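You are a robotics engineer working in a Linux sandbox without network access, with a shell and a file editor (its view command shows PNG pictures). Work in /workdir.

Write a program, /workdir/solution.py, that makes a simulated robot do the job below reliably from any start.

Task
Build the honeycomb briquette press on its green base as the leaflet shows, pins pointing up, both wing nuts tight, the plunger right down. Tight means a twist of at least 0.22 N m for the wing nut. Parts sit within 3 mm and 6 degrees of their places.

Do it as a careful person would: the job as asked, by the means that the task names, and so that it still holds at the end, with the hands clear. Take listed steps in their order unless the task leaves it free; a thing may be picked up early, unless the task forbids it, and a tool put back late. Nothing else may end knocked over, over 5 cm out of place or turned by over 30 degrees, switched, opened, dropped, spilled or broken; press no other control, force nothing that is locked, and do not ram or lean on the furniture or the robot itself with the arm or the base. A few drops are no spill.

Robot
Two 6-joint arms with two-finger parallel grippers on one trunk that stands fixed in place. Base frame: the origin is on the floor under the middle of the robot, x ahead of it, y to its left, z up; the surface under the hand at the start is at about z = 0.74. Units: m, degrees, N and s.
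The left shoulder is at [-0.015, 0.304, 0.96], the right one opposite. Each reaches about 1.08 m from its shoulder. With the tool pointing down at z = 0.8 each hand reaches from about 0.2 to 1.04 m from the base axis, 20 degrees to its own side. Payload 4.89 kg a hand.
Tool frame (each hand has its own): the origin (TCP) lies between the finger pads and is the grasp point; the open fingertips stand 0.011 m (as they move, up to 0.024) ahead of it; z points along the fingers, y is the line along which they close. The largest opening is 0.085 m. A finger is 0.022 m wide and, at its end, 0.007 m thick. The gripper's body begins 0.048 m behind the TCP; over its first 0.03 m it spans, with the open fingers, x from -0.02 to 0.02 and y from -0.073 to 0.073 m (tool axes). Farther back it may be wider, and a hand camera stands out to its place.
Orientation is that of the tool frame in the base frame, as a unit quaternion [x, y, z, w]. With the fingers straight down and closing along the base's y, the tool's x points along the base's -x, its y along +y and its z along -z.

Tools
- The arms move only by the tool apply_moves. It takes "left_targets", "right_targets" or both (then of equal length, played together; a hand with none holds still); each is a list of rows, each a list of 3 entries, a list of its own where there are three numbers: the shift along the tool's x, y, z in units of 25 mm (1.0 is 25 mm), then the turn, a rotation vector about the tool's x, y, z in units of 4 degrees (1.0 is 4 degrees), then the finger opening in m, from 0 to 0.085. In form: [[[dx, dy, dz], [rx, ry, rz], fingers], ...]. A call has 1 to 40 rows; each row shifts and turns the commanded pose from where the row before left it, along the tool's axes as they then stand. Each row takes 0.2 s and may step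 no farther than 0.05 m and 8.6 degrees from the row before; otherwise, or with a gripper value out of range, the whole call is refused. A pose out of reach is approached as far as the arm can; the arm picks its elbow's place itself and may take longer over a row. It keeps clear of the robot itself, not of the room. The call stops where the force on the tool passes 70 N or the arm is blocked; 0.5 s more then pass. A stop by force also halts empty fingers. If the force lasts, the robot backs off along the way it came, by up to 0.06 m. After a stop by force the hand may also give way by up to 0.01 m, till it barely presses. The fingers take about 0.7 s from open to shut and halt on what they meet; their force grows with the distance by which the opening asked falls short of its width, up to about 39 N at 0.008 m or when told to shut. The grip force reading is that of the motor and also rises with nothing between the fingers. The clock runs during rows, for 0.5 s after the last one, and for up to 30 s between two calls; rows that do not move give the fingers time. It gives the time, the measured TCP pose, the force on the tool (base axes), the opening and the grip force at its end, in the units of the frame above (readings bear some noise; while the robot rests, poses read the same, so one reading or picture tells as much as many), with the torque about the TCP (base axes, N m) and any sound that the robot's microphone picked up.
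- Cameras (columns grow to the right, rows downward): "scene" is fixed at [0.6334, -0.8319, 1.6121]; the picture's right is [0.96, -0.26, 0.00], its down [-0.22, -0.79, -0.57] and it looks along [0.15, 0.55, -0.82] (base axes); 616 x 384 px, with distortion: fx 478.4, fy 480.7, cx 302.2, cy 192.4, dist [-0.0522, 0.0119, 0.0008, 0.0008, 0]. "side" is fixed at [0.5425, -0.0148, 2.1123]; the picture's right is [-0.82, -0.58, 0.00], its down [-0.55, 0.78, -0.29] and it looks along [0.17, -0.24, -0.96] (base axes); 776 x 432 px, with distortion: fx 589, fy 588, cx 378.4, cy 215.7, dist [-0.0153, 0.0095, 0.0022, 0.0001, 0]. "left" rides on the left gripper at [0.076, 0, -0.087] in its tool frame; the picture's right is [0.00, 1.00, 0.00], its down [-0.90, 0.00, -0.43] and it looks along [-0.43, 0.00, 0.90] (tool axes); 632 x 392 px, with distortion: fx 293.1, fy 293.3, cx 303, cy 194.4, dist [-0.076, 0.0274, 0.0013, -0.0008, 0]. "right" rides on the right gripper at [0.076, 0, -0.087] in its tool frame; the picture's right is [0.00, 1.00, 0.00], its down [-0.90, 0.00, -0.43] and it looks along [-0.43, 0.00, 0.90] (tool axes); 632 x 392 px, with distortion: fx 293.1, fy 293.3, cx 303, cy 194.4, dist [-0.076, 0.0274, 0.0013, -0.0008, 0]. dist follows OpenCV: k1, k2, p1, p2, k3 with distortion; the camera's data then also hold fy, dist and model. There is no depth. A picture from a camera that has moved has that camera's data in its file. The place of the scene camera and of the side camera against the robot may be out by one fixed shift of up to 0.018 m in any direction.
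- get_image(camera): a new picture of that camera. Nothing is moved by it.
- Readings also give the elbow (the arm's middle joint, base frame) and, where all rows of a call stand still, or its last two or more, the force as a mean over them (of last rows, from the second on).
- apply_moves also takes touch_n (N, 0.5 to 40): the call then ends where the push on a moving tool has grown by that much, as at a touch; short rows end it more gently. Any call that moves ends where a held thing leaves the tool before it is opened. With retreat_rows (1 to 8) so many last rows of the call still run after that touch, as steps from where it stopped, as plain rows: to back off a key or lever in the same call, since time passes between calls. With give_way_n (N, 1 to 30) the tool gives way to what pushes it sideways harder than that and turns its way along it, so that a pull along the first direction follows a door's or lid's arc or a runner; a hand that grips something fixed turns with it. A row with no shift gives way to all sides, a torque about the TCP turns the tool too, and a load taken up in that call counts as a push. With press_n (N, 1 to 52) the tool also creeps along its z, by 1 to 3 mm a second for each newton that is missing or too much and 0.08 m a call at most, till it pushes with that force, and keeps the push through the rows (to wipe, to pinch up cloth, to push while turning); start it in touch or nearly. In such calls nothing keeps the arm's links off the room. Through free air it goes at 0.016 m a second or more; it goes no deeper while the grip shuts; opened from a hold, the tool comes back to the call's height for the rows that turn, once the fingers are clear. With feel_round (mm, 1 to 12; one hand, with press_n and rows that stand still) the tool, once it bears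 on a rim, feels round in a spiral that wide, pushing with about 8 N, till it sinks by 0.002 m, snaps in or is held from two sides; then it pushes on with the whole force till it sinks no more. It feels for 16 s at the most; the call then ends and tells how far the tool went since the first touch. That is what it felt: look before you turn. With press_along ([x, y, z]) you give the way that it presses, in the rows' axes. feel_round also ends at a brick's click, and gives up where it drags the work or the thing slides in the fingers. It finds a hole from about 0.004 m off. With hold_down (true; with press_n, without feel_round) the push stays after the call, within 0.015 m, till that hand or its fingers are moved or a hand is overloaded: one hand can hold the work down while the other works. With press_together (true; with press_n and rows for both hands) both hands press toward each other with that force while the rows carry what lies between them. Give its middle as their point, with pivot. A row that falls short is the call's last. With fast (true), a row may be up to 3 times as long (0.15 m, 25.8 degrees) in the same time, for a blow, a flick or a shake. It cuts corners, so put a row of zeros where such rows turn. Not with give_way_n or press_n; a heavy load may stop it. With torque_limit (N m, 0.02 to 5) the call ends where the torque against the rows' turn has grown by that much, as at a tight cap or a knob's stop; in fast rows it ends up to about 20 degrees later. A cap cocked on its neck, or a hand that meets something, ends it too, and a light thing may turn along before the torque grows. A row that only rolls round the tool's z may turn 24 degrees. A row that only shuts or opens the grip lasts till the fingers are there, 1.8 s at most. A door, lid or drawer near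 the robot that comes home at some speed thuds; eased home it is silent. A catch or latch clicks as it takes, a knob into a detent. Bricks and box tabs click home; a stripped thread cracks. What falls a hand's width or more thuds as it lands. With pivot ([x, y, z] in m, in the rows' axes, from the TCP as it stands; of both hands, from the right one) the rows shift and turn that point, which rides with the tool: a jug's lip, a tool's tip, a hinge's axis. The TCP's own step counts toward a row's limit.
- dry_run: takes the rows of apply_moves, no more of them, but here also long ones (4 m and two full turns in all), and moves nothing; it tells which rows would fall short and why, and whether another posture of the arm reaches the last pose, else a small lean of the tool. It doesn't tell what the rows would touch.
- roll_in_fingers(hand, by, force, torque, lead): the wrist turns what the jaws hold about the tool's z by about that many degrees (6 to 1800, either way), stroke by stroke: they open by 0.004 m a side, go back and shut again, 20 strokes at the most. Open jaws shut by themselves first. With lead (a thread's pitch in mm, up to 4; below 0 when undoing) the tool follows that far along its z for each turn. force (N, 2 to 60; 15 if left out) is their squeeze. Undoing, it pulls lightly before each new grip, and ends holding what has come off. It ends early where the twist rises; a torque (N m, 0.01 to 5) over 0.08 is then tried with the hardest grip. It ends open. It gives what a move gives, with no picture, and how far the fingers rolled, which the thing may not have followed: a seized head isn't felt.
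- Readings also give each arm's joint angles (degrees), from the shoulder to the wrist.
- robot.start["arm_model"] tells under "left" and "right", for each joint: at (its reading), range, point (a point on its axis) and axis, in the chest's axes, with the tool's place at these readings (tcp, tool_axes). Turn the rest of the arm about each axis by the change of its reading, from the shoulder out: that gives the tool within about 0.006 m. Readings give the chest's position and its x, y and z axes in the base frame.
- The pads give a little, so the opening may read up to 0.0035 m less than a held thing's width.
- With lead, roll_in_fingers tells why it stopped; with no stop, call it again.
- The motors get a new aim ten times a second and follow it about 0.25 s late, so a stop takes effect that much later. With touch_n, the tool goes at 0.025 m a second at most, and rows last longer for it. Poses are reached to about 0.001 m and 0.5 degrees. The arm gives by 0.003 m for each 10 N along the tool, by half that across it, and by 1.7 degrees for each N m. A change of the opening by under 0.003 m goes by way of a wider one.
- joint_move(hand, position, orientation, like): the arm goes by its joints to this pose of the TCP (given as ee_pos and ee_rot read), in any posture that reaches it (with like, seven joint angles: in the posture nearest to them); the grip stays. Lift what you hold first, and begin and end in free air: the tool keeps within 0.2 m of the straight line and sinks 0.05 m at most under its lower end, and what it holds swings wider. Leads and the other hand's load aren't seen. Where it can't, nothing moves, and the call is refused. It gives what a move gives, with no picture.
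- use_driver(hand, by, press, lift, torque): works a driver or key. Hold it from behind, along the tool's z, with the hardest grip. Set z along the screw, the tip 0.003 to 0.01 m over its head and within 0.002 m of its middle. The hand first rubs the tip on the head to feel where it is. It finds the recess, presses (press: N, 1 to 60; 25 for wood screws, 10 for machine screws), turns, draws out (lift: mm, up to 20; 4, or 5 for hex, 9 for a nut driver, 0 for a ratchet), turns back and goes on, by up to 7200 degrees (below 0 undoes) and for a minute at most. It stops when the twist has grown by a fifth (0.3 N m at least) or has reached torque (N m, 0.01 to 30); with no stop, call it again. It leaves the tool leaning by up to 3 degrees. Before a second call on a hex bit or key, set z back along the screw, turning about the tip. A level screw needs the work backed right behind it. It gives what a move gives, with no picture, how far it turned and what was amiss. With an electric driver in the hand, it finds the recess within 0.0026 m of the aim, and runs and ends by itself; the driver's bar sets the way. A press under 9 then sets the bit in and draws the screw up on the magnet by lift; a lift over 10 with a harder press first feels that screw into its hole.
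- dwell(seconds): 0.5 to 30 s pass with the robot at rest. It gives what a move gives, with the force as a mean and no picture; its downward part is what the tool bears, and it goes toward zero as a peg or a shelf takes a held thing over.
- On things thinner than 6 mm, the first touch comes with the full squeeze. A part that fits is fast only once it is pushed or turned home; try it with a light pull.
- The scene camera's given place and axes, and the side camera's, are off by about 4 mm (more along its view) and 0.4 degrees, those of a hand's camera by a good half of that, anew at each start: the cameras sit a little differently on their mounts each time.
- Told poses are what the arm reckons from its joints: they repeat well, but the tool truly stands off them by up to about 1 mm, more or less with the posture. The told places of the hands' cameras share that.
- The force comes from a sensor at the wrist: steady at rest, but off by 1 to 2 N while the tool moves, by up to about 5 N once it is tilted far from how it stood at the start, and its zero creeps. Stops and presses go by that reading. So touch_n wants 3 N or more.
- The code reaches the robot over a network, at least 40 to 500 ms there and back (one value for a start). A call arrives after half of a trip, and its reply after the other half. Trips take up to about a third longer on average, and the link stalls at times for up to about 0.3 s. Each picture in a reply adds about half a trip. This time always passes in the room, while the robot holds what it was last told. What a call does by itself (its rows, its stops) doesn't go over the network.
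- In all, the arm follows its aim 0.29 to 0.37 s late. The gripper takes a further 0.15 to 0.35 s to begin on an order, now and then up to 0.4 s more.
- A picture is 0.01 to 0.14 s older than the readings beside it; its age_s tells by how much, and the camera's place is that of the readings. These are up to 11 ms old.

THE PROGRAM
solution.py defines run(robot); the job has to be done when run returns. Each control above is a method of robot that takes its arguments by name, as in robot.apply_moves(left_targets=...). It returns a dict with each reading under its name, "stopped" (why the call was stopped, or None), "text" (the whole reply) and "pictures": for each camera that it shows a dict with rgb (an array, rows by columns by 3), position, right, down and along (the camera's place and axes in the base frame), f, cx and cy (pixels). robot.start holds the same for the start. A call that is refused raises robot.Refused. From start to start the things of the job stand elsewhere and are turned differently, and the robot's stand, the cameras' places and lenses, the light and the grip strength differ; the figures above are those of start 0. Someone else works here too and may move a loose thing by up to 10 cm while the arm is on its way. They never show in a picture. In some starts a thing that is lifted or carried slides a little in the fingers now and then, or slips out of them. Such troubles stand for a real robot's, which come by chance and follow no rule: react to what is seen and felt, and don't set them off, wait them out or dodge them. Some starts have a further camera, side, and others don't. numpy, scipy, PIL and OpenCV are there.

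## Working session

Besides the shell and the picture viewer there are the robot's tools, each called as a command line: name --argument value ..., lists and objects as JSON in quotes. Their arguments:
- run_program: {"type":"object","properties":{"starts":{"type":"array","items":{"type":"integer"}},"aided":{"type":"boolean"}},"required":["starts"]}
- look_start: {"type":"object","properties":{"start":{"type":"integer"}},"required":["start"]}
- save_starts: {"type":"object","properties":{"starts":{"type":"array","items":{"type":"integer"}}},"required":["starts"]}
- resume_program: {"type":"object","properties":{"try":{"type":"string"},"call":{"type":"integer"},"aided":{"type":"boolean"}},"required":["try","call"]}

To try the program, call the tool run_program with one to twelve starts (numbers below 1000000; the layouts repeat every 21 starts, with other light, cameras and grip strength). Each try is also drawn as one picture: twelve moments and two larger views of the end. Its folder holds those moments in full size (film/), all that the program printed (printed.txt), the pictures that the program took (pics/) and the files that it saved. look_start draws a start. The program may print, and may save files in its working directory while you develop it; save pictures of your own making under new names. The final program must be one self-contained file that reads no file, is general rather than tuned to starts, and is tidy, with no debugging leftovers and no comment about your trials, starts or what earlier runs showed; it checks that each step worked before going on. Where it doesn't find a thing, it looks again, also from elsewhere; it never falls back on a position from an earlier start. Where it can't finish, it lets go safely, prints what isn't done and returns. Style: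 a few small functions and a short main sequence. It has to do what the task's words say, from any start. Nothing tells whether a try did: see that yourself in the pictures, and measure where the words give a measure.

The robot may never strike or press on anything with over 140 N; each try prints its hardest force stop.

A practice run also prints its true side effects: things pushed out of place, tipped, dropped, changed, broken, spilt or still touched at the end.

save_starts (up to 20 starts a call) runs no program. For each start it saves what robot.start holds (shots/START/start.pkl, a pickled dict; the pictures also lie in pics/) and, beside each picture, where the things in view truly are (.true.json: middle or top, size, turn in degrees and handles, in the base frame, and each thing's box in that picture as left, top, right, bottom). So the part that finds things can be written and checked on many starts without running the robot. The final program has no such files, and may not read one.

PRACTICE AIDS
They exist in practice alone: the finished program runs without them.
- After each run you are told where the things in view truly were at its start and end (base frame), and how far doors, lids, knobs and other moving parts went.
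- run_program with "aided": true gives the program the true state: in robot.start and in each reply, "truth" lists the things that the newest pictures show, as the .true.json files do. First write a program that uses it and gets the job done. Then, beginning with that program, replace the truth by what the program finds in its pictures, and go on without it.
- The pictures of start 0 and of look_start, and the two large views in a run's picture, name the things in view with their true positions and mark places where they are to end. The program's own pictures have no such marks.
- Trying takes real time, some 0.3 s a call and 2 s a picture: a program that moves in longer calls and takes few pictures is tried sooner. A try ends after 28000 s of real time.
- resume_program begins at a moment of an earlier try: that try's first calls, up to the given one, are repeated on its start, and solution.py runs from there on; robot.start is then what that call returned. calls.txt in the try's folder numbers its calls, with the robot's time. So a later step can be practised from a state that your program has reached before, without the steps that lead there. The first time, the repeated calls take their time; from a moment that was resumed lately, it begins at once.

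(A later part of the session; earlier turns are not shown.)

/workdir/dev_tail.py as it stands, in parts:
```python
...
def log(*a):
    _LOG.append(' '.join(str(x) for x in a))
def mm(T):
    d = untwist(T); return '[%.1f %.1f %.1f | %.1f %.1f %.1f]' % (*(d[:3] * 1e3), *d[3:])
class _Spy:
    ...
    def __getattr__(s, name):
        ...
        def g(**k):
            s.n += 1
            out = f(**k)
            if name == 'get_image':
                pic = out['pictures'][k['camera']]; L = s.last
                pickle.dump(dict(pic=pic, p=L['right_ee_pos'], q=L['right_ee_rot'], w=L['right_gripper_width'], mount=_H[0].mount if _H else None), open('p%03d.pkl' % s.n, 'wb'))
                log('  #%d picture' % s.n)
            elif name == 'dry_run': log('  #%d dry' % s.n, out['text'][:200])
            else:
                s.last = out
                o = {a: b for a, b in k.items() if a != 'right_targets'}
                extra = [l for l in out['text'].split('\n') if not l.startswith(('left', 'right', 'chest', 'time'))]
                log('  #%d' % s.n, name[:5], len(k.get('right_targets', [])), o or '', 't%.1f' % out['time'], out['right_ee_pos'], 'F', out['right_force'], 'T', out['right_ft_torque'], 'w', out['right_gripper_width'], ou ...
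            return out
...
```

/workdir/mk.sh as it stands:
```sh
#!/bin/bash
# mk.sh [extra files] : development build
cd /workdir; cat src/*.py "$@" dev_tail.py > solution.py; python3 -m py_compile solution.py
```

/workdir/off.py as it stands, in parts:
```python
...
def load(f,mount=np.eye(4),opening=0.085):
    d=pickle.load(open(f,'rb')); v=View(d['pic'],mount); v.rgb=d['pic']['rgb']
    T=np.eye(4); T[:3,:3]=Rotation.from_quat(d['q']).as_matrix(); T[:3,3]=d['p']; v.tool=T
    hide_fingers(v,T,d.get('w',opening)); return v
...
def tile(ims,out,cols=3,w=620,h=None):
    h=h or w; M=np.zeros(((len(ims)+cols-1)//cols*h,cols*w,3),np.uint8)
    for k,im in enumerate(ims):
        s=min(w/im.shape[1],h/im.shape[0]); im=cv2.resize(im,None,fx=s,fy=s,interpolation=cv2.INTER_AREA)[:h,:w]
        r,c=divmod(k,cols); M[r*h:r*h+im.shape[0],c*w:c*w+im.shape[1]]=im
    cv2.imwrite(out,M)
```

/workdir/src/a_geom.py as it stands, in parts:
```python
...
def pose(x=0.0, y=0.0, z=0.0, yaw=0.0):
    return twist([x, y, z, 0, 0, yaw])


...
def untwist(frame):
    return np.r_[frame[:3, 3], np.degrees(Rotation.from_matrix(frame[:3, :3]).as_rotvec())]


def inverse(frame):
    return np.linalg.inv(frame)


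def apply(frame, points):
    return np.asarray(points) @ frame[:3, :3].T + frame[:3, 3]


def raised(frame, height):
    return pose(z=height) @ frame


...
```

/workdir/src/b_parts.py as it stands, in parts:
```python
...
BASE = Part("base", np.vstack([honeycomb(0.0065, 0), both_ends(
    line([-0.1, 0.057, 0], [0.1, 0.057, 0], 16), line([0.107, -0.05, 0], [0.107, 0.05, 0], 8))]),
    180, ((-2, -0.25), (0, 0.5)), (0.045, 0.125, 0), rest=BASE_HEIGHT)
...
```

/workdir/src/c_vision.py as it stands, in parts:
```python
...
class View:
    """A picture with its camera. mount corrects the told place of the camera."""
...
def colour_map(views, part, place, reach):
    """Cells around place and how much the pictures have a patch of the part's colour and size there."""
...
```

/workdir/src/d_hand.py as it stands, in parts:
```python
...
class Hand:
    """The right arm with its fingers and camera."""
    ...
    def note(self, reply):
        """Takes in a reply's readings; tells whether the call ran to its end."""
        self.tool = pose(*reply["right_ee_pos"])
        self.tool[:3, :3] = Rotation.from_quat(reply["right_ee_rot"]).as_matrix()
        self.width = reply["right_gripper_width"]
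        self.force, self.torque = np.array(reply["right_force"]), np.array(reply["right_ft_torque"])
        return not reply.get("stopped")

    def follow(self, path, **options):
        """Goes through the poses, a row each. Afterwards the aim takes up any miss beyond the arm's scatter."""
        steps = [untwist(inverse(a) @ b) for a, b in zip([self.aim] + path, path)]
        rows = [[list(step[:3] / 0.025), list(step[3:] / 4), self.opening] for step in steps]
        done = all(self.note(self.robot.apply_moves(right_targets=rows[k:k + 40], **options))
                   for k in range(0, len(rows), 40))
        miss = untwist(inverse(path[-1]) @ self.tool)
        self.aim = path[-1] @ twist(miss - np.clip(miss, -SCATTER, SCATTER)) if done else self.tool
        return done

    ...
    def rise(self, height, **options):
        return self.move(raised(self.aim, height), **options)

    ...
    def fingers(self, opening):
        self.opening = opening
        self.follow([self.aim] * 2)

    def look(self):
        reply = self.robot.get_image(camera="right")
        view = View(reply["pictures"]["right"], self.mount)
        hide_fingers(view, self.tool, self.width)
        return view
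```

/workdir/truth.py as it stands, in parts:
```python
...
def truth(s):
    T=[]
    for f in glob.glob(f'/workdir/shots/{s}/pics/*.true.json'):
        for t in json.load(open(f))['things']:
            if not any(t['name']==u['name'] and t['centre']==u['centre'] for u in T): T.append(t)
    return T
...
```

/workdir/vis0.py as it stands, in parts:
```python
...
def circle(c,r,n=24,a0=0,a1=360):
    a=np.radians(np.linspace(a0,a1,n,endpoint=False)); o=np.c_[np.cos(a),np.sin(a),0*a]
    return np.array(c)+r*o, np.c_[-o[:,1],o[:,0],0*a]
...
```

```bash
cd /workdir; ls runs; ls runs/012*; tail -n 120 runs/012*/log.txt | cut -c1-220
```

```text
002_start0
003_start0
004_start0
005_start0
005_start1
005_start10
005_start11
005_start2
005_start3
005_start4
005_start5
005_start6
005_start7
005_start8
005_start9
006_start0
007_start0
008_start0
009_start0
010_start0
011_start0
012_start0
calls.txt
film
film.png
log.txt
p002.pkl
p006.pkl
p010.pkl
p012.pkl
p019.pkl
p026.pkl
p087.pkl
p116.pkl
p119.pkl
pics
printed.txt
solution.py
turned True [0.0 -0.4 -5.1 | -0.9 0.1 179.8] [0.1 2.8 0.2] [ 0.25 -0.27  0.02]
  #44 apply 18  t473.1 [0.8752, -0.3122, 0.8176] F [0.0, 0.4, 0.1] T [-0.09, -0.02, 0.01] w 0.0099 0.2 q6 -46.3 
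  #45 apply 2  t474.9 [0.8753, -0.3126, 0.8178] F [0.6, -0.5, 0.1] T [-0.07, -0.04, 0.01] w 0.0046 35.5 q6 -46.3 
  #46 apply 9 {'torque_limit': 0.25} t477.6 [0.8765, -0.3114, 0.8171] F [-1.8, -0.3, 0.2] T [0.16, -0.29, 0.03] w 0.0046 35.2 q6 133.5 
turned True [-0.4 -0.2 -4.4 | 0.5 -0.1 -179.9] [-1.8 -0.3  0.2] [ 0.16 -0.29  0.03]
  #47 apply 18  t482.0 [0.8761, -0.3122, 0.8174] F [-0.3, 0.0, -0.2] T [-0.03, -0.08, 0.0] w 0.0099 0.1 q6 -46.3 
  #48 apply 2  t483.6 [0.8761, -0.3122, 0.8174] F [-0.8, 0.4, -0.1] T [-0.05, -0.12, 0.02] w 0.0046 35.2 q6 -46.4 
  #49 apply 9 {'torque_limit': 0.25} t486.2 [0.8764, -0.3119, 0.8169] F [-1.4, 0.2, -0.3] T [0.19, -0.23, 0.05] w 0.0046 35.9 q6 133.2 
turned True [0.1 -0.5 -4.2 | -0.2 -0.0 179.7] [-1.4  0.2 -0.3] [ 0.19 -0.23  0.05]
  #50 apply 18  t490.6 [0.876, -0.3122, 0.8164] F [-0.2, -0.4, 0.2] T [0.03, -0.05, 0.01] w 0.0099 0.0 q6 -46.4 
  #51 apply 2  t492.5 [0.8758, -0.312, 0.8165] F [-0.9, 0.6, 0.0] T [0.03, -0.02, -0.01] w 0.0046 36.2 q6 -46.4 
  #52 apply 9 {'torque_limit': 0.25} t495.1 [0.8761, -0.3118, 0.816] F [-0.7, 2.8, 0.1] T [0.29, -0.26, 0.04] w 0.0046 36.1 q6 133.6 
turned True [0.2 -0.2 -3.3 | 0.5 -0.1 -179.8] [-0.7  2.8  0.1] [ 0.29 -0.26  0.04]
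  #53 apply 18  t499.5 [0.876, -0.3121, 0.8157] F [-0.6, 0.0, 0.1] T [-0.03, -0.1, 0.03] w 0.0099 0.0 q6 -46.3 
  #54 apply 2  t501.3 [0.876, -0.3121, 0.8158] F [-0.5, 0.0, 0.3] T [-0.02, -0.1, 0.03] w 0.0046 35.5 q6 -46.3 
  #55 apply 9 {'torque_limit': 0.25} t503.9 [0.8761, -0.3121, 0.8153] F [-1.3, -0.2, 0.0] T [0.26, -0.28, 0.05] w 0.0046 35.7 q6 133.7 
turned True [0.4 -0.4 -2.6 | 0.5 -0.1 -179.7] [-1.3 -0.2  0. ] [ 0.26 -0.28  0.05]
  #56 apply 18  t508.4 [0.8758, -0.3127, 0.8148] F [-0.9, 0.2, 0.0] T [-0.06, -0.15, 0.02] w 0.0099 0.0 q6 -46.6 
  #57 apply 2  t510.0 [0.8757, -0.3125, 0.8149] F [-1.8, 1.1, 0.0] T [-0.05, -0.16, 0.02] w 0.0046 35.4 q6 -46.6 
  #58 apply 9 {'torque_limit': 0.25} t512.6 [0.8765, -0.3117, 0.8146] F [-1.0, 3.1, 0.2] T [0.2, -0.32, 0.03] w 0.0046 35.8 q6 133.3 
turned True [-0.2 -0.4 -1.9 | -0.8 0.4 179.8] [-1.   3.1  0.2] [ 0.2  -0.32  0.03]
  #59 apply 18  t517.0 [0.8758, -0.3121, 0.8155] F [-0.2, 0.0, 0.4] T [-0.03, -0.05, 0.0] w 0.0099 0.0 q6 -46.4 
  #60 apply 2  t518.6 [0.8758, -0.3122, 0.8156] F [-0.1, 0.0, 0.2] T [-0.07, -0.06, 0.01] w 0.0046 35.9 q6 -46.4 
  #61 apply 9 {'torque_limit': 0.25} t521.4 [0.8762, -0.312, 0.815] F [0.2, 3.0, 2.4] T [0.16, -0.16, 0.05] w 0.0046 36.3 q6 133.6 
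turned True [0.2 -0.4 -2.3 | 0.5 -0.1 -179.8] [0.2 3.  2.4] [ 0.16 -0.16  0.05]
  #62 apply 18  t525.9 [0.8758, -0.3127, 0.8138] F [-0.1, 0.2, 0.0] T [-0.06, -0.03, 0.0] w 0.0099 0.0 q6 -46.4 
  #63 apply 2  t527.7 [0.8756, -0.3125, 0.8139] F [-1.2, 0.7, -0.3] T [-0.01, -0.05, 0.0] w 0.0046 36.3 q6 -46.4 
  #64 apply 4  t529.3 [0.8755, -0.3124, 0.8138] F [-0.1, 0.6, 0.0] T [-0.08, 0.07, 0.03] w 0.0046 36.2 q6 -36.6 
step 11 10 [0.6 0.1 0.6 | 0.2 0.3 9.8] [-0.08  0.07  0.03] 0.0046 [-0.1  0.6  0. ]
  #65 apply 4  t530.9 [0.8755, -0.3124, 0.8138] F [-3.0, 1.1, 0.3] T [-0.05, 0.11, 0.03] w 0.0046 35.7 q6 -26.5 
step 11 20 [0.6 0.1 0.6 | -0.1 0.4 20.0] [-0.05  0.11  0.03] 0.0046 [-3.   1.1  0.3]
  #66 apply 4  t532.5 [0.8755, -0.3124, 0.8138] F [-3.0, 1.3, -0.1] T [-0.07, 0.17, 0.03] w 0.0046 36.1 q6 -16.4 
step 11 30 [0.6 0.1 0.6 | -0.2 0.3 30.2] [-0.07  0.17  0.03] 0.0046 [-3.   1.3 -0.1]
  #67 apply 4  t534.1 [0.8755, -0.3123, 0.8137] F [-2.8, 1.3, 0.0] T [-0.03, 0.22, 0.03] w 0.0046 35.8 q6 -6.5 
step 11 40 [0.5 0.2 0.7 | -0.1 0.2 40.1] [-0.03  0.22  0.03] 0.0046 [-2.8  1.3  0. ]
  #68 apply 4  t535.7 [0.8754, -0.3122, 0.8137] F [-4.6, -1.2, -0.4] T [0.06, 0.11, 0.03] w 0.0046 35.5 q6 3.5 
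step 11 50 [0.5 0.4 0.7 | -0.2 0.3 50.0] [0.06 0.11 0.03] 0.0046 [-4.6 -1.2 -0.4]
  #69 apply 4  t537.4 [0.8755, -0.3118, 0.8139] F [-6.3, 1.9, 0.3] T [0.07, 0.28, 0.03] w 0.0046 35.9 q6 13.4 
step 11 60 [0.1 0.6 0.5 | -0.3 0.1 59.9] [0.07 0.28 0.03] 0.0046 [-6.3  1.9  0.3]
  #70 apply 4  t539.0 [0.8755, -0.3117, 0.8138] F [-7.1, 1.1, -1.6] T [0.08, 0.06, 0.03] w 0.0046 36.0 q6 23.5 
step 11 70 [0.1 0.6 0.6 | -0.4 0.2 70.2] [0.08 0.06 0.03] 0.0046 [-7.1  1.1 -1.6]
  #71 apply 4  t540.6 [0.8756, -0.3116, 0.8138] F [-6.7, 1.7, -1.1] T [0.16, 0.23, 0.02] w 0.0046 35.5 q6 33.2 
step 11 80 [-0.1 0.6 0.6 | -0.3 -0.1 79.8] [0.16 0.23 0.02] 0.0046 [-6.7  1.7 -1.1]
  #72 apply 4  t542.2 [0.8756, -0.3115, 0.8138] F [-10.4, 1.9, -1.2] T [0.14, 0.17, 0.04] w 0.0046 36.0 q6 43.3 
step 11 90 [-0.2 0.7 0.6 | -0.3 -0.0 89.9] [0.14 0.17 0.04] 0.0046 [-10.4   1.9  -1.2]
  #73 apply 4  t543.8 [0.8757, -0.3114, 0.8138] F [-9.0, 3.7, -2.0] T [0.19, 0.2, 0.02] w 0.0046 36.1 q6 53.3 
step 11 100 [-0.3 0.7 0.6 | -0.3 0.1 99.9] [0.19 0.2  0.02] 0.0046 [-9.   3.7 -2. ]
  #74 apply 4  t545.4 [0.8759, -0.3113, 0.8137] F [-8.9, 4.2, -1.2] T [0.15, 0.1, 0.04] w 0.0046 35.6 q6 63.5 
step 11 110 [-0.5 0.6 0.7 | -0.3 0.2 110.1] [0.15 0.1  0.04] 0.0046 [-8.9  4.2 -1.2]
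  #75 apply 4  t547.0 [0.8759, -0.3113, 0.8137] F [-11.4, 4.3, -1.0] T [0.32, 0.27, 0.03] w 0.0046 36.0 q6 73.4 
step 11 120 [-0.5 0.6 0.7 | -0.4 0.1 119.9] [0.32 0.27 0.03] 0.0046 [-11.4   4.3  -1. ]
  #76 apply 4  t548.7 [0.876, -0.3113, 0.8137] F [-10.9, 6.6, -1.1] T [0.27, 0.19, 0.02] w 0.0046 35.6 q6 83.3 
step 11 130 [-0.6 0.6 0.7 | -0.5 -0.1 129.8] [0.27 0.19 0.02] 0.0046 [-10.9   6.6  -1.1]
  #77 apply 4  t550.3 [0.8762, -0.3113, 0.8135] F [-11.3, 5.9, -0.9] T [0.31, 0.16, -0.01] w 0.0046 36.3 q6 93.4 
step 11 140 [-0.7 0.4 0.9 | -0.3 0.1 139.9] [ 0.31  0.16 -0.01] 0.0046 [-11.3   5.9  -0.9]
  #78 apply 4  t551.9 [0.8762, -0.3114, 0.8134] F [-9.8, 9.3, -2.0] T [0.21, 0.09, 0.02] w 0.0046 36.0 q6 103.3 
step 11 150 [-0.7 0.4 1.0 | -0.5 -0.3 149.8] [0.21 0.09 0.02] 0.0046 [-9.8  9.3 -2. ]
  #79 apply 4  t553.5 [0.8765, -0.3114, 0.8134] F [-10.6, 8.3, -1.0] T [0.41, -0.04, 0.01] w 0.0046 36.1 q6 113.4 
step 11 160 [-0.9 0.1 1.0 | -0.2 0.3 159.9] [ 0.41 -0.04  0.01] 0.0046 [-10.6   8.3  -1. ]
  #80 apply 4  t555.1 [0.8765, -0.3114, 0.8134] F [-5.5, 10.8, -2.4] T [0.18, 0.08, 0.01] w 0.0046 36.1 q6 123.4 
step 11 170 [-0.9 0.1 1.0 | -0.4 -0.0 169.9] [0.18 0.08 0.01] 0.0046 [-5.5 10.8 -2.4]
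  #81 apply 4  t556.8 [0.8766, -0.3116, 0.8134] F [-5.8, 10.3, -2.1] T [0.22, 0.06, 0.05] w 0.0046 35.1 q6 133.1 
step 11 180 [-0.8 -0.1 1.0 | -0.4 -0.1 179.7] [0.22 0.06 0.05] 0.0046 [-5.8 10.3 -2.1]
turned True [-0.4 -0.4 -0.7 | -0.4 -0.1 179.7] [-5.8 10.3 -2.1] [0.22 0.06 0.05]
  #82 apply 18  t562.0 [0.8772, -0.3157, 0.8191] F [-4.2, 2.0, 7.0] T [-0.04, 0.12, -0.03] w 0.0103 2.1 q6 -46.5 
  #83 apply 2  t563.6 [0.8768, -0.3154, 0.819] F [-4.6, 2.4, 6.5] T [-0.04, 0.09, 0.0] w 0.0049 35.0 q6 -46.6 
  #84 apply 4  t565.2 [0.8765, -0.3152, 0.819] F [-5.9, -4.9, 16.2] T [-0.21, 0.22, 0.05] w 0.0049 35.0 q6 -36.6 
step 12 10 [2.0 -2.5 -5.2 | 0.7 0.6 9.9] [-0.21  0.22  0.05] 0.0049 [-5.9 -4.9 16.2]
  #85 apply 4  t566.9 [0.876, -0.3153, 0.819] F [-9.0, -11.9, 25.7] T [-0.44, 0.36, 0.12] w 0.0049 34.7 q6 -26.5 
step 12 20 [2.5 -2.2 -5.2 | 0.5 0.6 19.9] [-0.44  0.36  0.12] 0.0049 [ -9.  -11.9  25.7]
  #86 apply 4  t568.5 [0.876, -0.3154, 0.819] F [-12.8, -18.1, 34.5] T [-0.64, 0.54, 0.2] w 0.0046 34.5 q6 -16.7 
step 12 30 [2.5 -2.3 -5.2 | 0.3 0.3 29.9] [-0.64  0.54  0.2 ] 0.0046 [-12.8 -18.1  34.5]
turned False [2.8 -2.7 -6.3 | 0.3 0.3 29.9] [-12.8 -18.1  34.5] [-0.64  0.54  0.2 ]
  #87 picture
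  #88 dwell 0 {'seconds': 0.5} t569.9 [0.876, -0.3153, 0.819] F [-12.8, -17.8, 34.4] T [-0.66, 0.5, 0.15] w 0.0046 34.2 q6 -16.6 
dwell [2.8 -2.6 -6.3 | 0.3 0.3 29.9] [-0.66  0.5   0.15] 0.0046
  #89 apply 2  t571.1 [0.8761, -0.3155, 0.819] F [-10.4, -18.4, 33.6] T [-0.64, 0.42, 0.24] w 0.0046 34.6 q6 -14.7 
  #90 dwell 0 {'seconds': 0.5} t572.3 [0.8761, -0.3155, 0.819] F [-10.3, -18.4, 34.2] T [-0.63, 0.44, 0.18] w 0.0046 33.8 q6 -14.6 
dwell [2.8 -2.8 -6.3 | 0.4 0.3 32.0] [-0.63  0.44  0.18] 0.0046
  #91 apply 2  t573.5 [0.8764, -0.3157, 0.819] F [-10.4, -19.9, 34.8] T [-0.54, 0.53, 0.26] w 0.0046 34.4 q6 -12.7 
  #92 dwell 0 {'seconds': 0.5} t574.7 [0.8764, -0.3157, 0.8189] F [-10.0, -19.6, 33.6] T [-0.52, 0.45, 0.21] w 0.0046 33.9 q6 -12.6 
dwell [2.8 -3.2 -6.2 | 0.3 0.6 34.0] [-0.52  0.45  0.21] 0.0046
  #93 apply 2  t575.9 [0.8764, -0.3161, 0.819] F [-9.9, -19.2, 33.9] T [-0.52, 0.48, 0.25] w 0.0046 34.1 q6 -10.7 
  #94 dwell 0 {'seconds': 0.5} t577.0 [0.8793, -0.3162, 0.8149] F [1.7, -17.4, 24.2] T [-0.26, -0.2, -0.12] w 0.0 31.1 q6 -10.3 
dwell [1.0 -5.6 -2.2 | 0.4 -1.2 36.6] [-0.26 -0.2  -0.12] 0.0
  #95 apply 2  t577.9 [0.8792, -0.3165, 0.8152] F [-2.2, -1.4, 2.9] T [-0.07, -0.1, -0.01] w 0.0 31.3 q6 -10.3 stopped in row 1 (right hand): the held thing left the tool; the commanded pose is now the measured one
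  #96 dwell 0 {'seconds': 0.5} t579.1 [0.8797, -0.3168, 0.8149] F [-2.6, -1.8, 2.4] T [-0.07, -0.07, -0.01] w 0.0 31.3 q6 -10.4 
dwell [1.1 -6.3 -2.2 | 0.5 -1.2 36.5] [-0.07 -0.07 -0.01] 0.0
  #97 apply 2  t580.3 [0.8796, -0.3166, 0.815] F [-3.4, -1.4, 2.5] T [-0.14, -0.09, 0.0] w 0.0 31.8 q6 -8.5 
  #98 dwell 0 {'seconds': 0.5} t581.5 [0.8796, -0.3166, 0.815] F [-3.5, -1.3, 2.7] T [-0.14, -0.12, 0.0] w 0.0 31.3 q6 -8.4 
dwell [1.1 -6.1 -2.3 | 0.7 -1.1 38.3] [-0.14 -0.12  0.  ] 0.0
  #99 apply 2  t582.7 [0.8795, -0.3165, 0.8149] F [-3.1, -1.1, 2.6] T [-0.1, -0.09, 0.02] w 0.0 31.2 q6 -6.6 
  #100 dwell 0 {'seconds': 0.5} t583.9 [0.8795, -0.3165, 0.8149] F [-3.1, -1.2, 3.0] T [-0.11, -0.08, 0.01] w 0.0 31.2 q6 -6.6 
dwell [1.1 -5.9 -2.2 | 0.5 -1.3 40.3] [-0.11 -0.08  0.01] 0.0
  #101 apply 2  t585.1 [0.8795, -0.3163, 0.815] F [-2.7, -1.4, 2.8] T [-0.11, -0.1, -0.01] w 0.0 31.6 q6 -4.7 
  #102 dwell 0 {'seconds': 0.5} t586.2 [0.8795, -0.3163, 0.815] F [-2.6, -1.6, 3.0] T [-0.09, -0.08, 0.0] w 0.0 32.0 q6 -4.6 
dwell [0.9 -5.8 -2.3 | 0.6 -1.1 42.2] [-0.09 -0.08  0.  ] 0.0
  #103 apply 2  t587.5 [0.8795, -0.3163, 0.815] F [-1.9, -1.4, 3.1] T [-0.07, -0.07, 0.0] w 0.0 29.0 q6 -2.4 
  #104 dwell 0 {'seconds': 0.5} t588.6 [0.8796, -0.3163, 0.815] F [-1.8, -1.4, 2.8] T [-0.08, -0.07, -0.01] w 0.0 29.0 q6 -2.4 
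dwell [0.9 -5.9 -2.3 | 0.3 -1.4 44.5] [-0.08 -0.07 -0.01] 0.0
  #105 apply 2  t589.8 [0.8795, -0.3163, 0.8148] F [-0.9, 0.1, 2.5] T [-0.05, -0.09, 0.02] w 0.0 29.1 q6 -0.5 
  #106 dwell 0 {'seconds': 0.5} t591.0 [0.8795, -0.3163, 0.8148] F [-0.7, 0.3, 2.8] T [-0.06, -0.09, 0.0] w 0.0 29.1 q6 -0.4 
dwell [0.9 -5.8 -2.1 | 0.4 -1.4 46.5] [-0.06 -0.09  0.  ] 0.0
  #107 apply 2  t592.2 [0.8795, -0.3162, 0.8148] F [-0.4, 0.6, 2.4] T [-0.1, -0.11, 0.0] w 0.0 28.7 q6 1.5 
  #108 dwell 0 {'seconds': 0.5} t593.4 [0.8795, -0.3162, 0.8148] F [-0.3, 0.5, 2.2] T [-0.08, -0.12, 0.0] w 0.0 29.1 q6 1.5 
dwell [0.9 -5.7 -2.1 | 0.3 -1.6 48.4] [-0.08 -0.12  0.  ] 0.0
  #109 apply 2  t594.6 [0.8796, -0.3162, 0.8149] F [-0.3, 0.3, 2.6] T [-0.07, -0.05, 0.02] w 0.0 29.3 q6 3.5 
  #110 dwell 0 {'seconds': 0.5} t595.8 [0.8796, -0.3162, 0.8149] F [-0.2, 0.3, 2.2] T [-0.06, -0.08, 0.01] w 0.0 28.5 q6 3.5 
dwell [0.8 -5.8 -2.2 | 0.1 -1.3 50.4] [-0.06 -0.08  0.01] 0.0
  #111 apply 2  t597.0 [0.8796, -0.3162, 0.8148] F [-0.4, 0.4, 2.8] T [-0.07, -0.06, 0.03] w 0.0 28.5 q6 5.4 
  #112 dwell 0 {'seconds': 0.5} t598.1 [0.8796, -0.3162, 0.8148] F [-0.2, 0.4, 2.7] T [-0.08, -0.04, 0.02] w 0.0 28.7 q6 5.5 
dwell [0.8 -5.8 -2.1 | 0.1 -1.4 52.3] [-0.08 -0.04  0.02] 0.0
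  #113 apply 2  t599.4 [0.8796, -0.3162, 0.8148] F [-0.3, -0.2, 2.5] T [-0.01, -0.11, 0.03] w 0.0 28.8 q6 7.4 
  #114 dwell 0 {'seconds': 0.5} t600.5 [0.8796, -0.3163, 0.8148] F [-0.4, 0.0, 2.8] T [-0.06, -0.09, 0.0] w 0.0 29.0 q6 7.4 
dwell [0.9 -5.9 -2.1 | 0.1 -1.5 54.4] [-0.06 -0.09  0.  ] 0.0
  #115 apply 2  t601.7 [0.8796, -0.3164, 0.8148] F [0.0, -0.2, 2.7] T [-0.03, -0.08, 0.03] w 0.0 29.4 q6 9.3 
  #116 picture
  #117 apply 2  t603.9 [0.8796, -0.3172, 0.8155] F [-0.3, -1.7, 3.6] T [-0.06, -0.03, -0.02] w 0.0099 0.2 q6 9.4 
  #118 apply 3  t605.3 [0.8798, -0.3159, 0.8643] F [-0.6, 0.6, -0.8] T [-0.14, -0.09, -0.01] w 0.0099 0.0 q6 9.5 
  #119 picture
```

```bash
cd /workdir; cat truth.py; cat off.py; python3 - <<'E'
import json,glob
d=json.load(open(glob.glob('shots/0/pics/*scene*.true.json')[0]))
print(type(d)); 
for t in (d if isinstance(d,list) else d.get('things',d)): print(t)
E
tail -5 runs/012_start0/calls.txt; cat runs/012_start0/printed.txt | tail -20
```

```text
import json,glob
def truth(s):
    T=[]
    for f in glob.glob(f'/workdir/shots/{s}/pics/*.true.json'):
        for t in json.load(open(f))['things']:
            if not any(t['name']==u['name'] and t['centre']==u['centre'] for u in T): T.append(t)
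    return T
if __name__=='__main__':
    names=set()
    for s in range(20):
        T=truth(s); names|={t['name'] for t in T}
    print(names)
    for n in ['lifting plate','red press barrel','yellow filling collar','black plunger','wing nut']:
        print(n)
        for s in range(20):
            print('  ',s,[(t['centre'],t['yaw'],t['tilt']) for t in truth(s) if t['name']==n])
    for s in range(20):
        P=sorted([(t['centre'],t['yaw']) for t in truth(s) if t['name']=='core pin'])
        print(s,len(P),P[0],P[-1])
import pickle,time,glob
for f in sorted(glob.glob('/workdir/src/[a-c]_*.py')): exec(compile(open(f).read(),f,'exec'))
from truth import truth
np.set_printoptions(precision=4,suppress=True,linewidth=170)
def load(f,mount=np.eye(4),opening=0.085):
    d=pickle.load(open(f,'rb')); v=View(d['pic'],mount); v.rgb=d['pic']['rgb']
    T=np.eye(4); T[:3,:3]=Rotation.from_quat(d['q']).as_matrix(); T[:3,3]=d['p']; v.tool=T
    hide_fingers(v,T,d.get('w',opening)); return v
def draw(v,items,z=3,crop=True,pad=15):
    im=cv2.resize(v.rgb[:,:,::-1],None,fx=z,fy=z,interpolation=cv2.INTER_CUBIC); im=(255*(im/255.)**0.7).astype(np.uint8)
    im[...,0]=np.where(cv2.resize(v.free,None,fx=z,fy=z)<0.5,np.minimum(im[...,0].astype(int)+60,255),im[...,0])
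    U=np.vstack([v.outline(p,T)[1] for p,T in items]+[np.zeros((0,2))]); U=(U+0.5)*z-0.5
    for u in U: cv2.circle(im,(int(round(u[0])),int(round(u[1]))),1+z//6,(255,0,255),-1)
    if not crop or not len(U): return im
    lo=np.maximum(U.min(0)-pad*z,0).astype(int); hi=(U.max(0)+pad*z).astype(int); return im[lo[1]:hi[1],lo[0]:hi[0]]
def tile(ims,out,cols=3,w=620,h=None):
    h=h or w; M=np.zeros(((len(ims)+cols-1)//cols*h,cols*w,3),np.uint8)
    for k,im in enumerate(ims):
        s=min(w/im.shape[1],h/im.shape[0]); im=cv2.resize(im,None,fx=s,fy=s,interpolation=cv2.INTER_AREA)[:h,:w]
        r,c=divmod(k,cols); M[r*h:r*h+im.shape[0],c*w:c*w+im.shape[1]]=im
    cv2.imwrite(out,M)
<class 'dict'>
{'name': 'lifting plate', 'centre': [0.904, -0.194, 0.757], 'size': [0.206, 0.103, 0.006], 'yaw': -49.0, 'tilt': 0, 'foot_top_z': [0.754, 0.76], 'box': [305, 145, 385, 192]}
{'name': 'core pin', 'centre': [0.737, -0.202, 0.789], 'size': [0.012, 0.012, 0.086], 'yaw': -121.0, 'tilt': 0, 'foot_top_z': [0.746, 0.832], 'box': [268, 164, 276, 187]}
{'name': 'core pin', 'centre': [0.72, -0.23, 0.789], 'size': [0.012, 0.012, 0.086], 'yaw': -121.0, 'tilt': 0, 'foot_top_z': [0.746, 0.832], 'box': [264, 175, 272, 198]}
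{'name': 'core pin', 'centre': [0.704, -0.258, 0.789], 'size': [0.012, 0.012, 0.086], 'yaw': -121.0, 'tilt': 0, 'foot_top_z': [0.746, 0.832], 'box': [259, 188, 267, 211]}
{'name': 'core pin', 'centre': [0.688, -0.285, 0.789], 'size': [0.012, 0.012, 0.086], 'yaw': -121.0, 'tilt': 0, 'foot_top_z': [0.746, 0.832], 'box': [254, 201, 263, 223]}
{'name': 'core pin', 'centre': [0.672, -0.313, 0.789], 'size': [0.012, 0.012, 0.086], 'yaw': -121.0, 'tilt': 0, 'foot_top_z': [0.746, 0.832], 'box': [249, 214, 257, 236]}
{'name': 'core pin', 'centre': [0.655, -0.34, 0.789], 'size': [0.012, 0.012, 0.086], 'yaw': -121.0, 'tilt': 0, 'foot_top_z': [0.746, 0.832], 'box': [243, 228, 252, 249]}
{'name': 'core pin', 'centre': [0.639, -0.368, 0.789], 'size': [0.012, 0.012, 0.086], 'yaw': -121.0, 'tilt': 0, 'foot_top_z': [0.746, 0.832], 'box': [238, 242, 247, 264]}
{'name': 'red press barrel', 'centre': [0.568, -0.453, 0.775], 'size': [0.206, 0.096, 0.07], 'yaw': -41.0, 'tilt': 0, 'foot_top_z': [0.74, 0.81], 'box': [170, 274, 267, 342]}
{'name': 'yellow filling collar', 'centre': [1.022, -0.346, 0.757], 'size': [0.124, 0.124, 0.034], 'yaw': -137.0, 'tilt': 0, 'foot_top_z': [0.74, 0.774], 'box': [391, 182, 449, 236]}
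{'name': 'black plunger', 'centre': [0.756, -0.549, 0.811], 'size': [0.088, 0.1, 0.143], 'yaw': -155.0, 'tilt': 0, 'foot_top_z': [0.74, 0.883], 'box': [303, 283, 356, 360]}
{'name': 'wing nut', 'centre': [0.887, -0.553, 0.752], 'size': [0.036, 0.018, 0.024], 'yaw': -119.0, 'tilt': 0, 'foot_top_z': [0.74, 0.764], 'box': [390, 306, 400, 328]}
{'name': 'wing nut', 'centre': [0.832, -0.473, 0.752], 'size': [0.036, 0.018, 0.024], 'yaw': -66.0, 'tilt': 0, 'foot_top_z': [0.74, 0.764], 'box': [346, 277, 360, 294]}
{'name': 'red geared roller', 'centre': [0.409, -0.523, 0.769], 'size': [0.042, 0.042, 0.181], 'yaw': -45.0, 'tilt': 90, 'foot_top_z': [0.745, 0.792], 'box': [106, 316, 176, 394]}
{'name': 'white geared roller', 'centre': [0.472, -0.57, 0.769], 'size': [0.042, 0.042, 0.158], 'yaw': 135.0, 'tilt': 90, 'foot_top_z': [0.745, 0.792], 'box': [149, 337, 210, 394]}
{'name': 'roller cradle', 'centre': [0.441, -0.546, 0.746], 'size': [0.08, 0.124, 0.012], 'yaw': -135.0, 'tilt': 0, 'foot_top_z': [0.74, 0.752], 'box': [128, 353, 197, 394]}
318 601.7 s apply_moves
319 601.9 s get_image
320 603.9 s apply_moves
321 605.3 s apply_moves
322 605.5 s get_image
```

View /workdir/runs/012_start0/film.png

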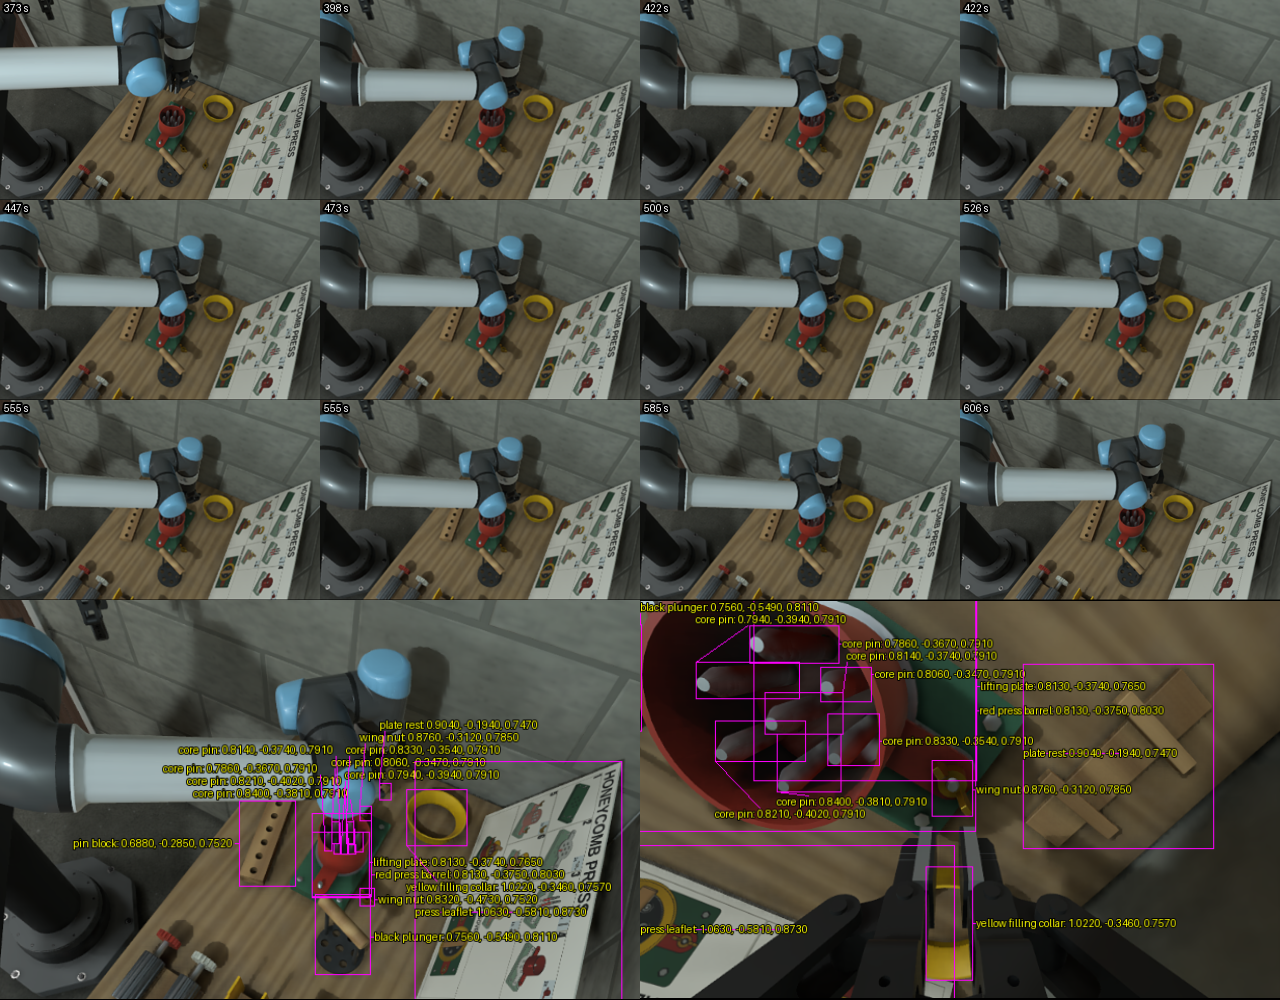

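```bash
cd /workdir; cat > lay.py <<'E'
from off import *
import itertools
BASES=[(0.778,-0.410),(0.813,-0.375),(0.849,-0.339)]
ims=[]; L={}
for s in range(20):
    T=truth(s)
    st=pickle.load(open(f'shots/{s}/start.pkl','rb'))
    views=[View(p) for p in st['pictures'].values()]
    cells,sc=colour_map(views,BASE,pose(0.6,-0.2,0.762),0.7); b=cells.reshape(-1,2)[sc.argmax()]
    b=min(BASES,key=lambda q:np.hypot(*(b-q))); B=pose(*b,0.74,45)
    im=np.full((460,620,3),255,np.uint8); px=lambda p:(int(310+p[0]*800),int(200-p[1]*800))
    def rect(P,a,b,c): cv2.polylines(im,[np.array([px(q) for q in apply(P,[[a,b,0],[-a,b,0],[-a,-b,0],[a,-b,0]])])],True,c,1)
    rect(np.eye(4),.107,.057,(0,150,0)); cv2.circle(im,px((0,0)),int(.048*800),(0,0,255),1)
    L[s]=[]
    for t in T:
        P=inverse(B)@pose(*t['centre'],t['yaw']); n=t['name']; L[s].append((n,P,t['size']))
        if n=='wing nut': rect(P,.018,.004,(0,140,255)); rect(P,.02,.063,(200,200,200))
        elif n=='black plunger': cv2.circle(im,px(P[:2,3]),int(.044*800),(0,0,0),1); rect(P,.011,.05,(0,80,160))
        elif 'collar' in n: cv2.circle(im,px(P[:2,3]),int(.062*800),(0,200,200),1)
        elif t['tilt']==90 and 'roll' in n: rect(P,t['size'][2]/2,.02,(200,0,200))
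        else: rect(P,t['size'][0]/2,t['size'][1]/2,(120,120,120) if 'barrel' not in n else (0,0,255))
        if 'leaf' in n and s<3: print(s,t,untwist(P))
    cv2.putText(im,str(s),(5,25),0,.8,(0,0,0)); cv2.circle(im,px(apply(inverse(B),[.06,-.42,0])*[.4,.4,1]),5,(255,0,0),-1)
    ims.append(im)
pickle.dump(L,open('lay.pkl','wb'))
tile(ims,'v/a.png',cols=4,w=480,h=356)
E
python3 lay.py
```

```text
(no output)
```

View /workdir/v/a.png

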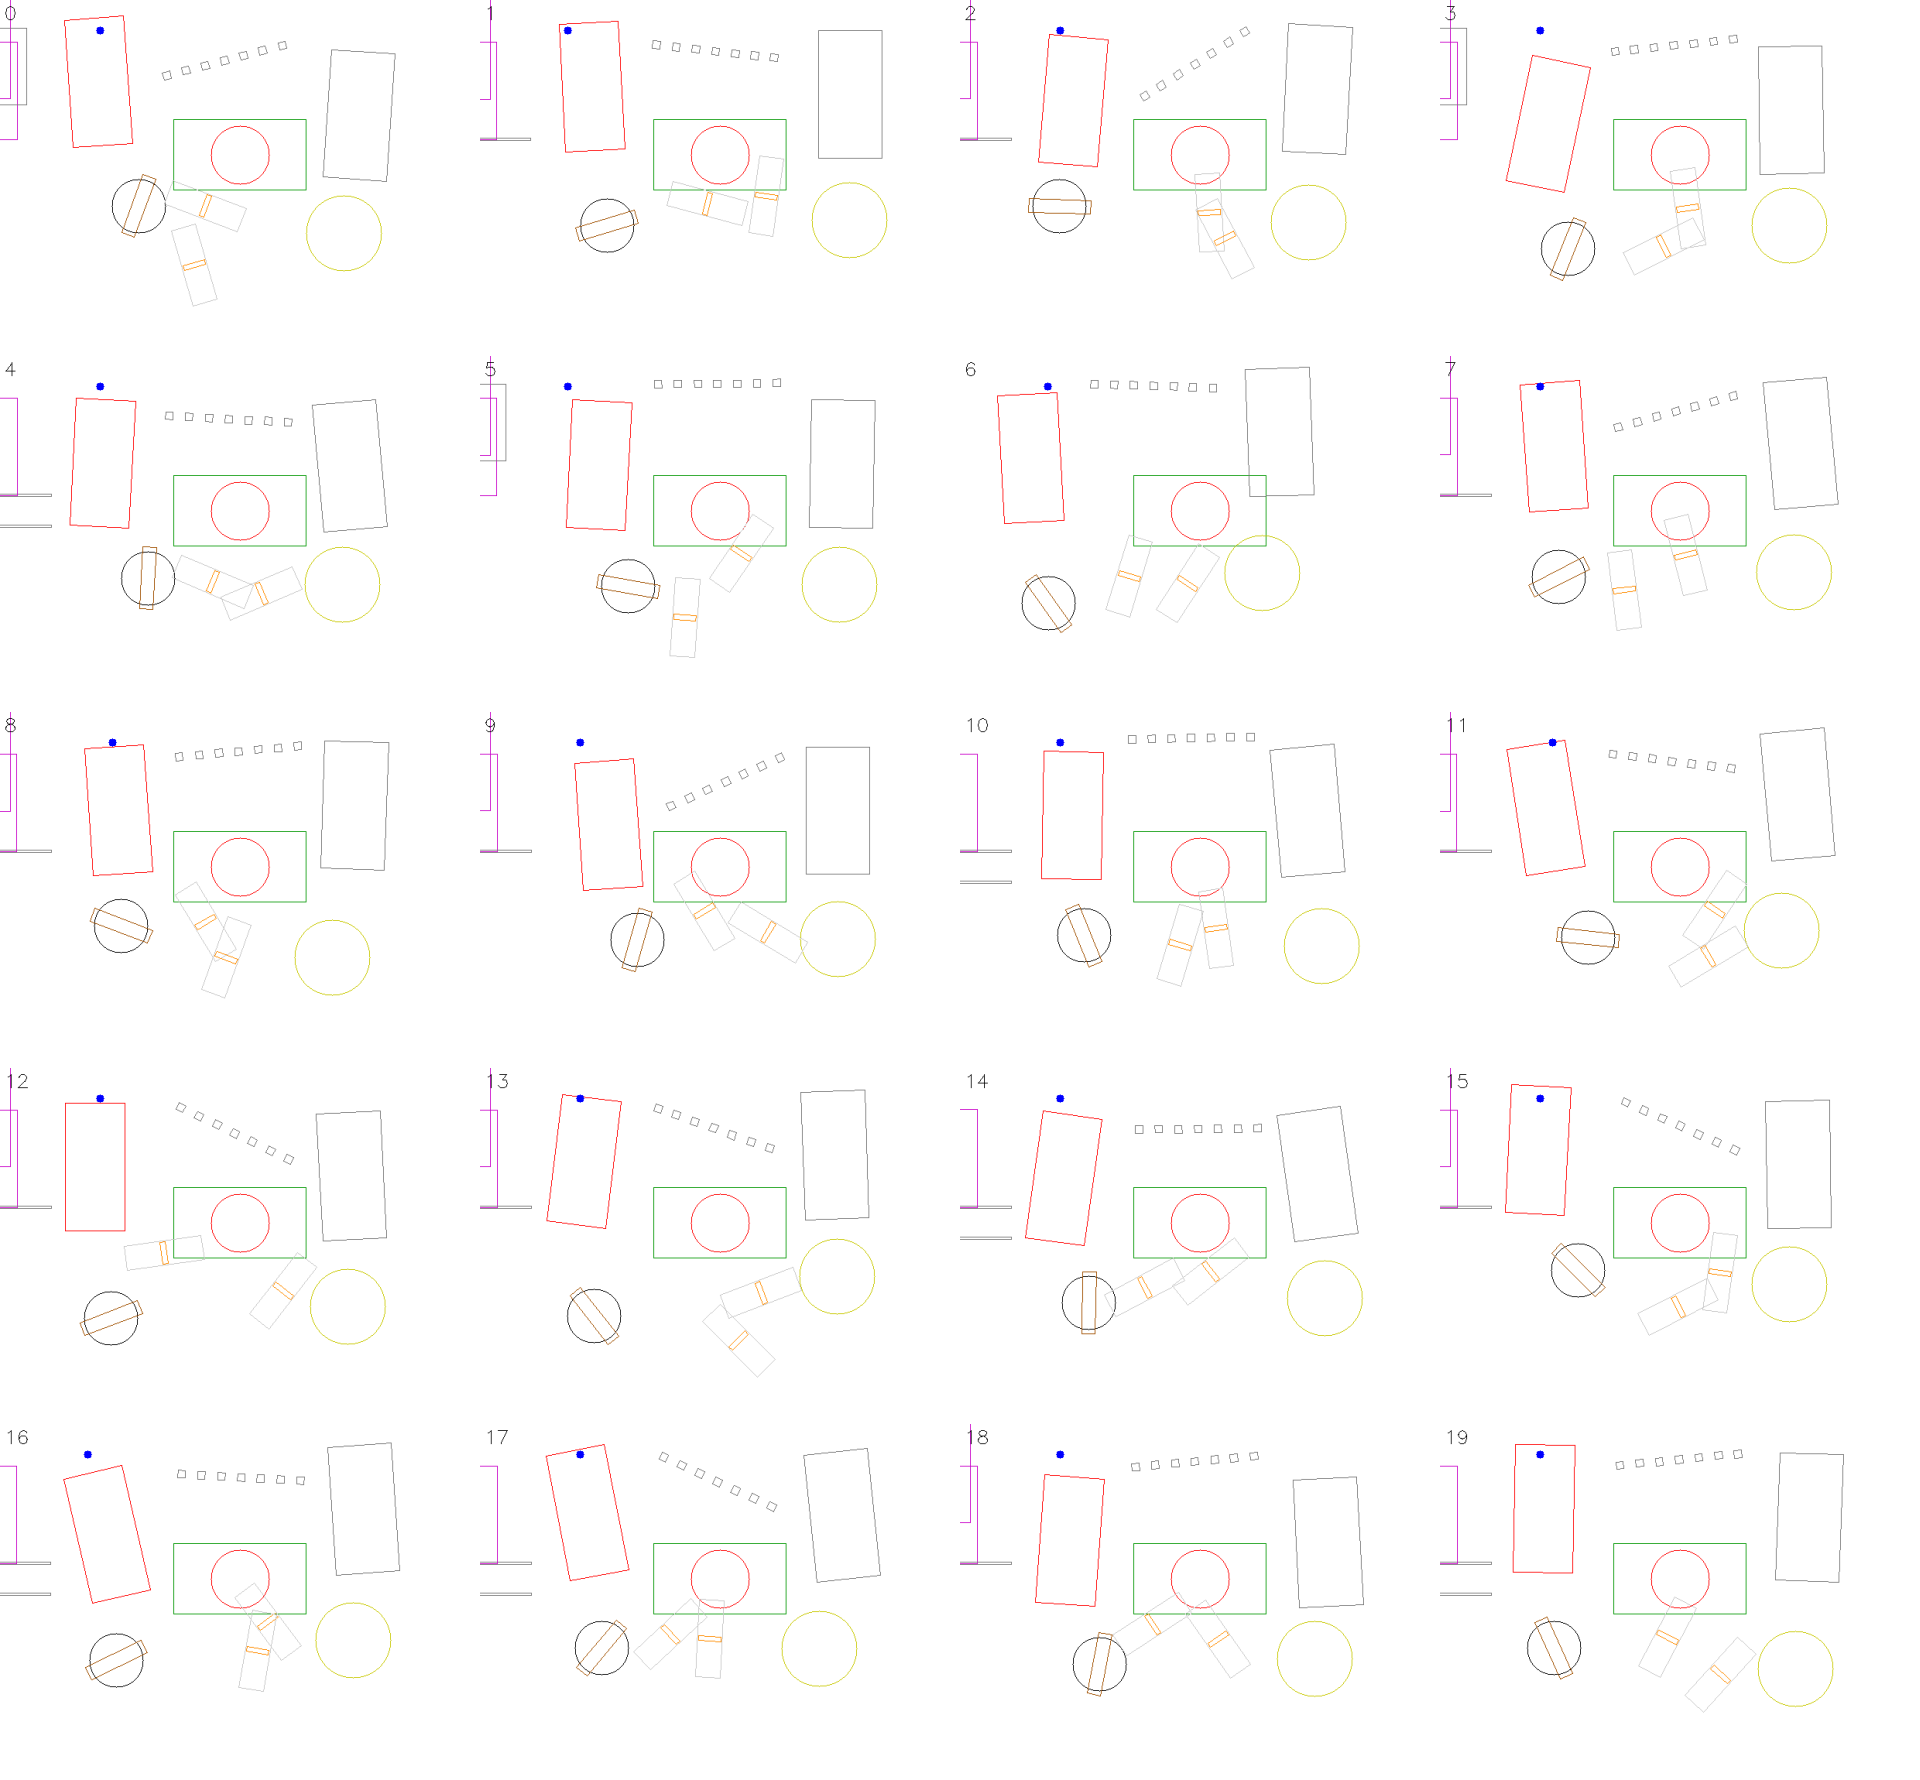

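```bash
cd /workdir; python3 - <<'E'
s=open('src/d_hand.py').read()
s=s.replace('''    def follow(self, path, **options):
        """Goes through the poses, a row each. Afterwards the aim takes up any miss beyond the arm's scatter."""''','''    def follow(self, path, loaded=False, **options):
        """Goes through the poses, a row each. In free air, the aim takes up any miss beyond the arm's scatter."""''')
s=s.replace("miss = untwist(inverse(path[-1]) @ self.tool)\n","miss = untwist(inverse(path[-1]) @ self.tool) * (not loaded)\n")
open('src/d_hand.py','w').write(s)
E
cat > x3.py <<'E'
def run(robot):
    hand = Hand(robot); hand.opening = 0
    axis = hand.tool.copy(); axis[:3, 3] = [0.8759, -0.3121, 0.8146]
    log('q', untwist(axis))
    for k in range(5):
        before = hand.tool
        done = hand.follow([axis @ pose(yaw=a) for a in range(20, 181, 20)], True, torque_limit=0.25)
        log('turned', done, mm(inverse(axis) @ hand.tool), hand.force, hand.torque)
        if not done: break
        axis[:2, 3] = (before[:2, 3] + hand.tool[:2, 3]) / 2
        hand.opening = 0.009; up = raised(axis, 0.012)
        hand.follow([hand.aim] * 4 + [up @ pose(yaw=180)] * 2 + [up @ pose(yaw=a) for a in range(160, -1, -20)] + [up, raised(axis, 0.006), axis])
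        hand.opening = 0; hand.follow([hand.aim] * 2, True)
    hand.look()
    for k in range(25):
        hand.note(robot.dwell(seconds=0.5)); log('dwell', mm(inverse(axis) @ hand.tool), hand.torque, hand.width)
        if abs(hand.torque[2]) > 0.7: break
        hand.follow([hand.aim @ pose(yaw=1.5), hand.aim @ pose(yaw=3)], True)
    hand.look()
    hand.fingers(0.012); hand.rise(0.05); hand.look()
E
./mk.sh x3.py; sed -n 60,66p runs/012_start0/calls.txt; grep -n "^26[3-8] " runs/012_start0/calls.txt
```

```text
60 113.8 s get_image
61 117.8 s apply_moves
62 118.0 s get_image
63 119.3 s apply_moves
64 120.5 s apply_moves
65 121.7 s apply_moves
66 121.9 s get_image
263:263 518.6 s apply_moves
264:264 521.4 s apply_moves
265:265 525.9 s apply_moves
266:266 527.7 s apply_moves
267:267 529.3 s apply_moves
268:268 530.9 s apply_moves
```

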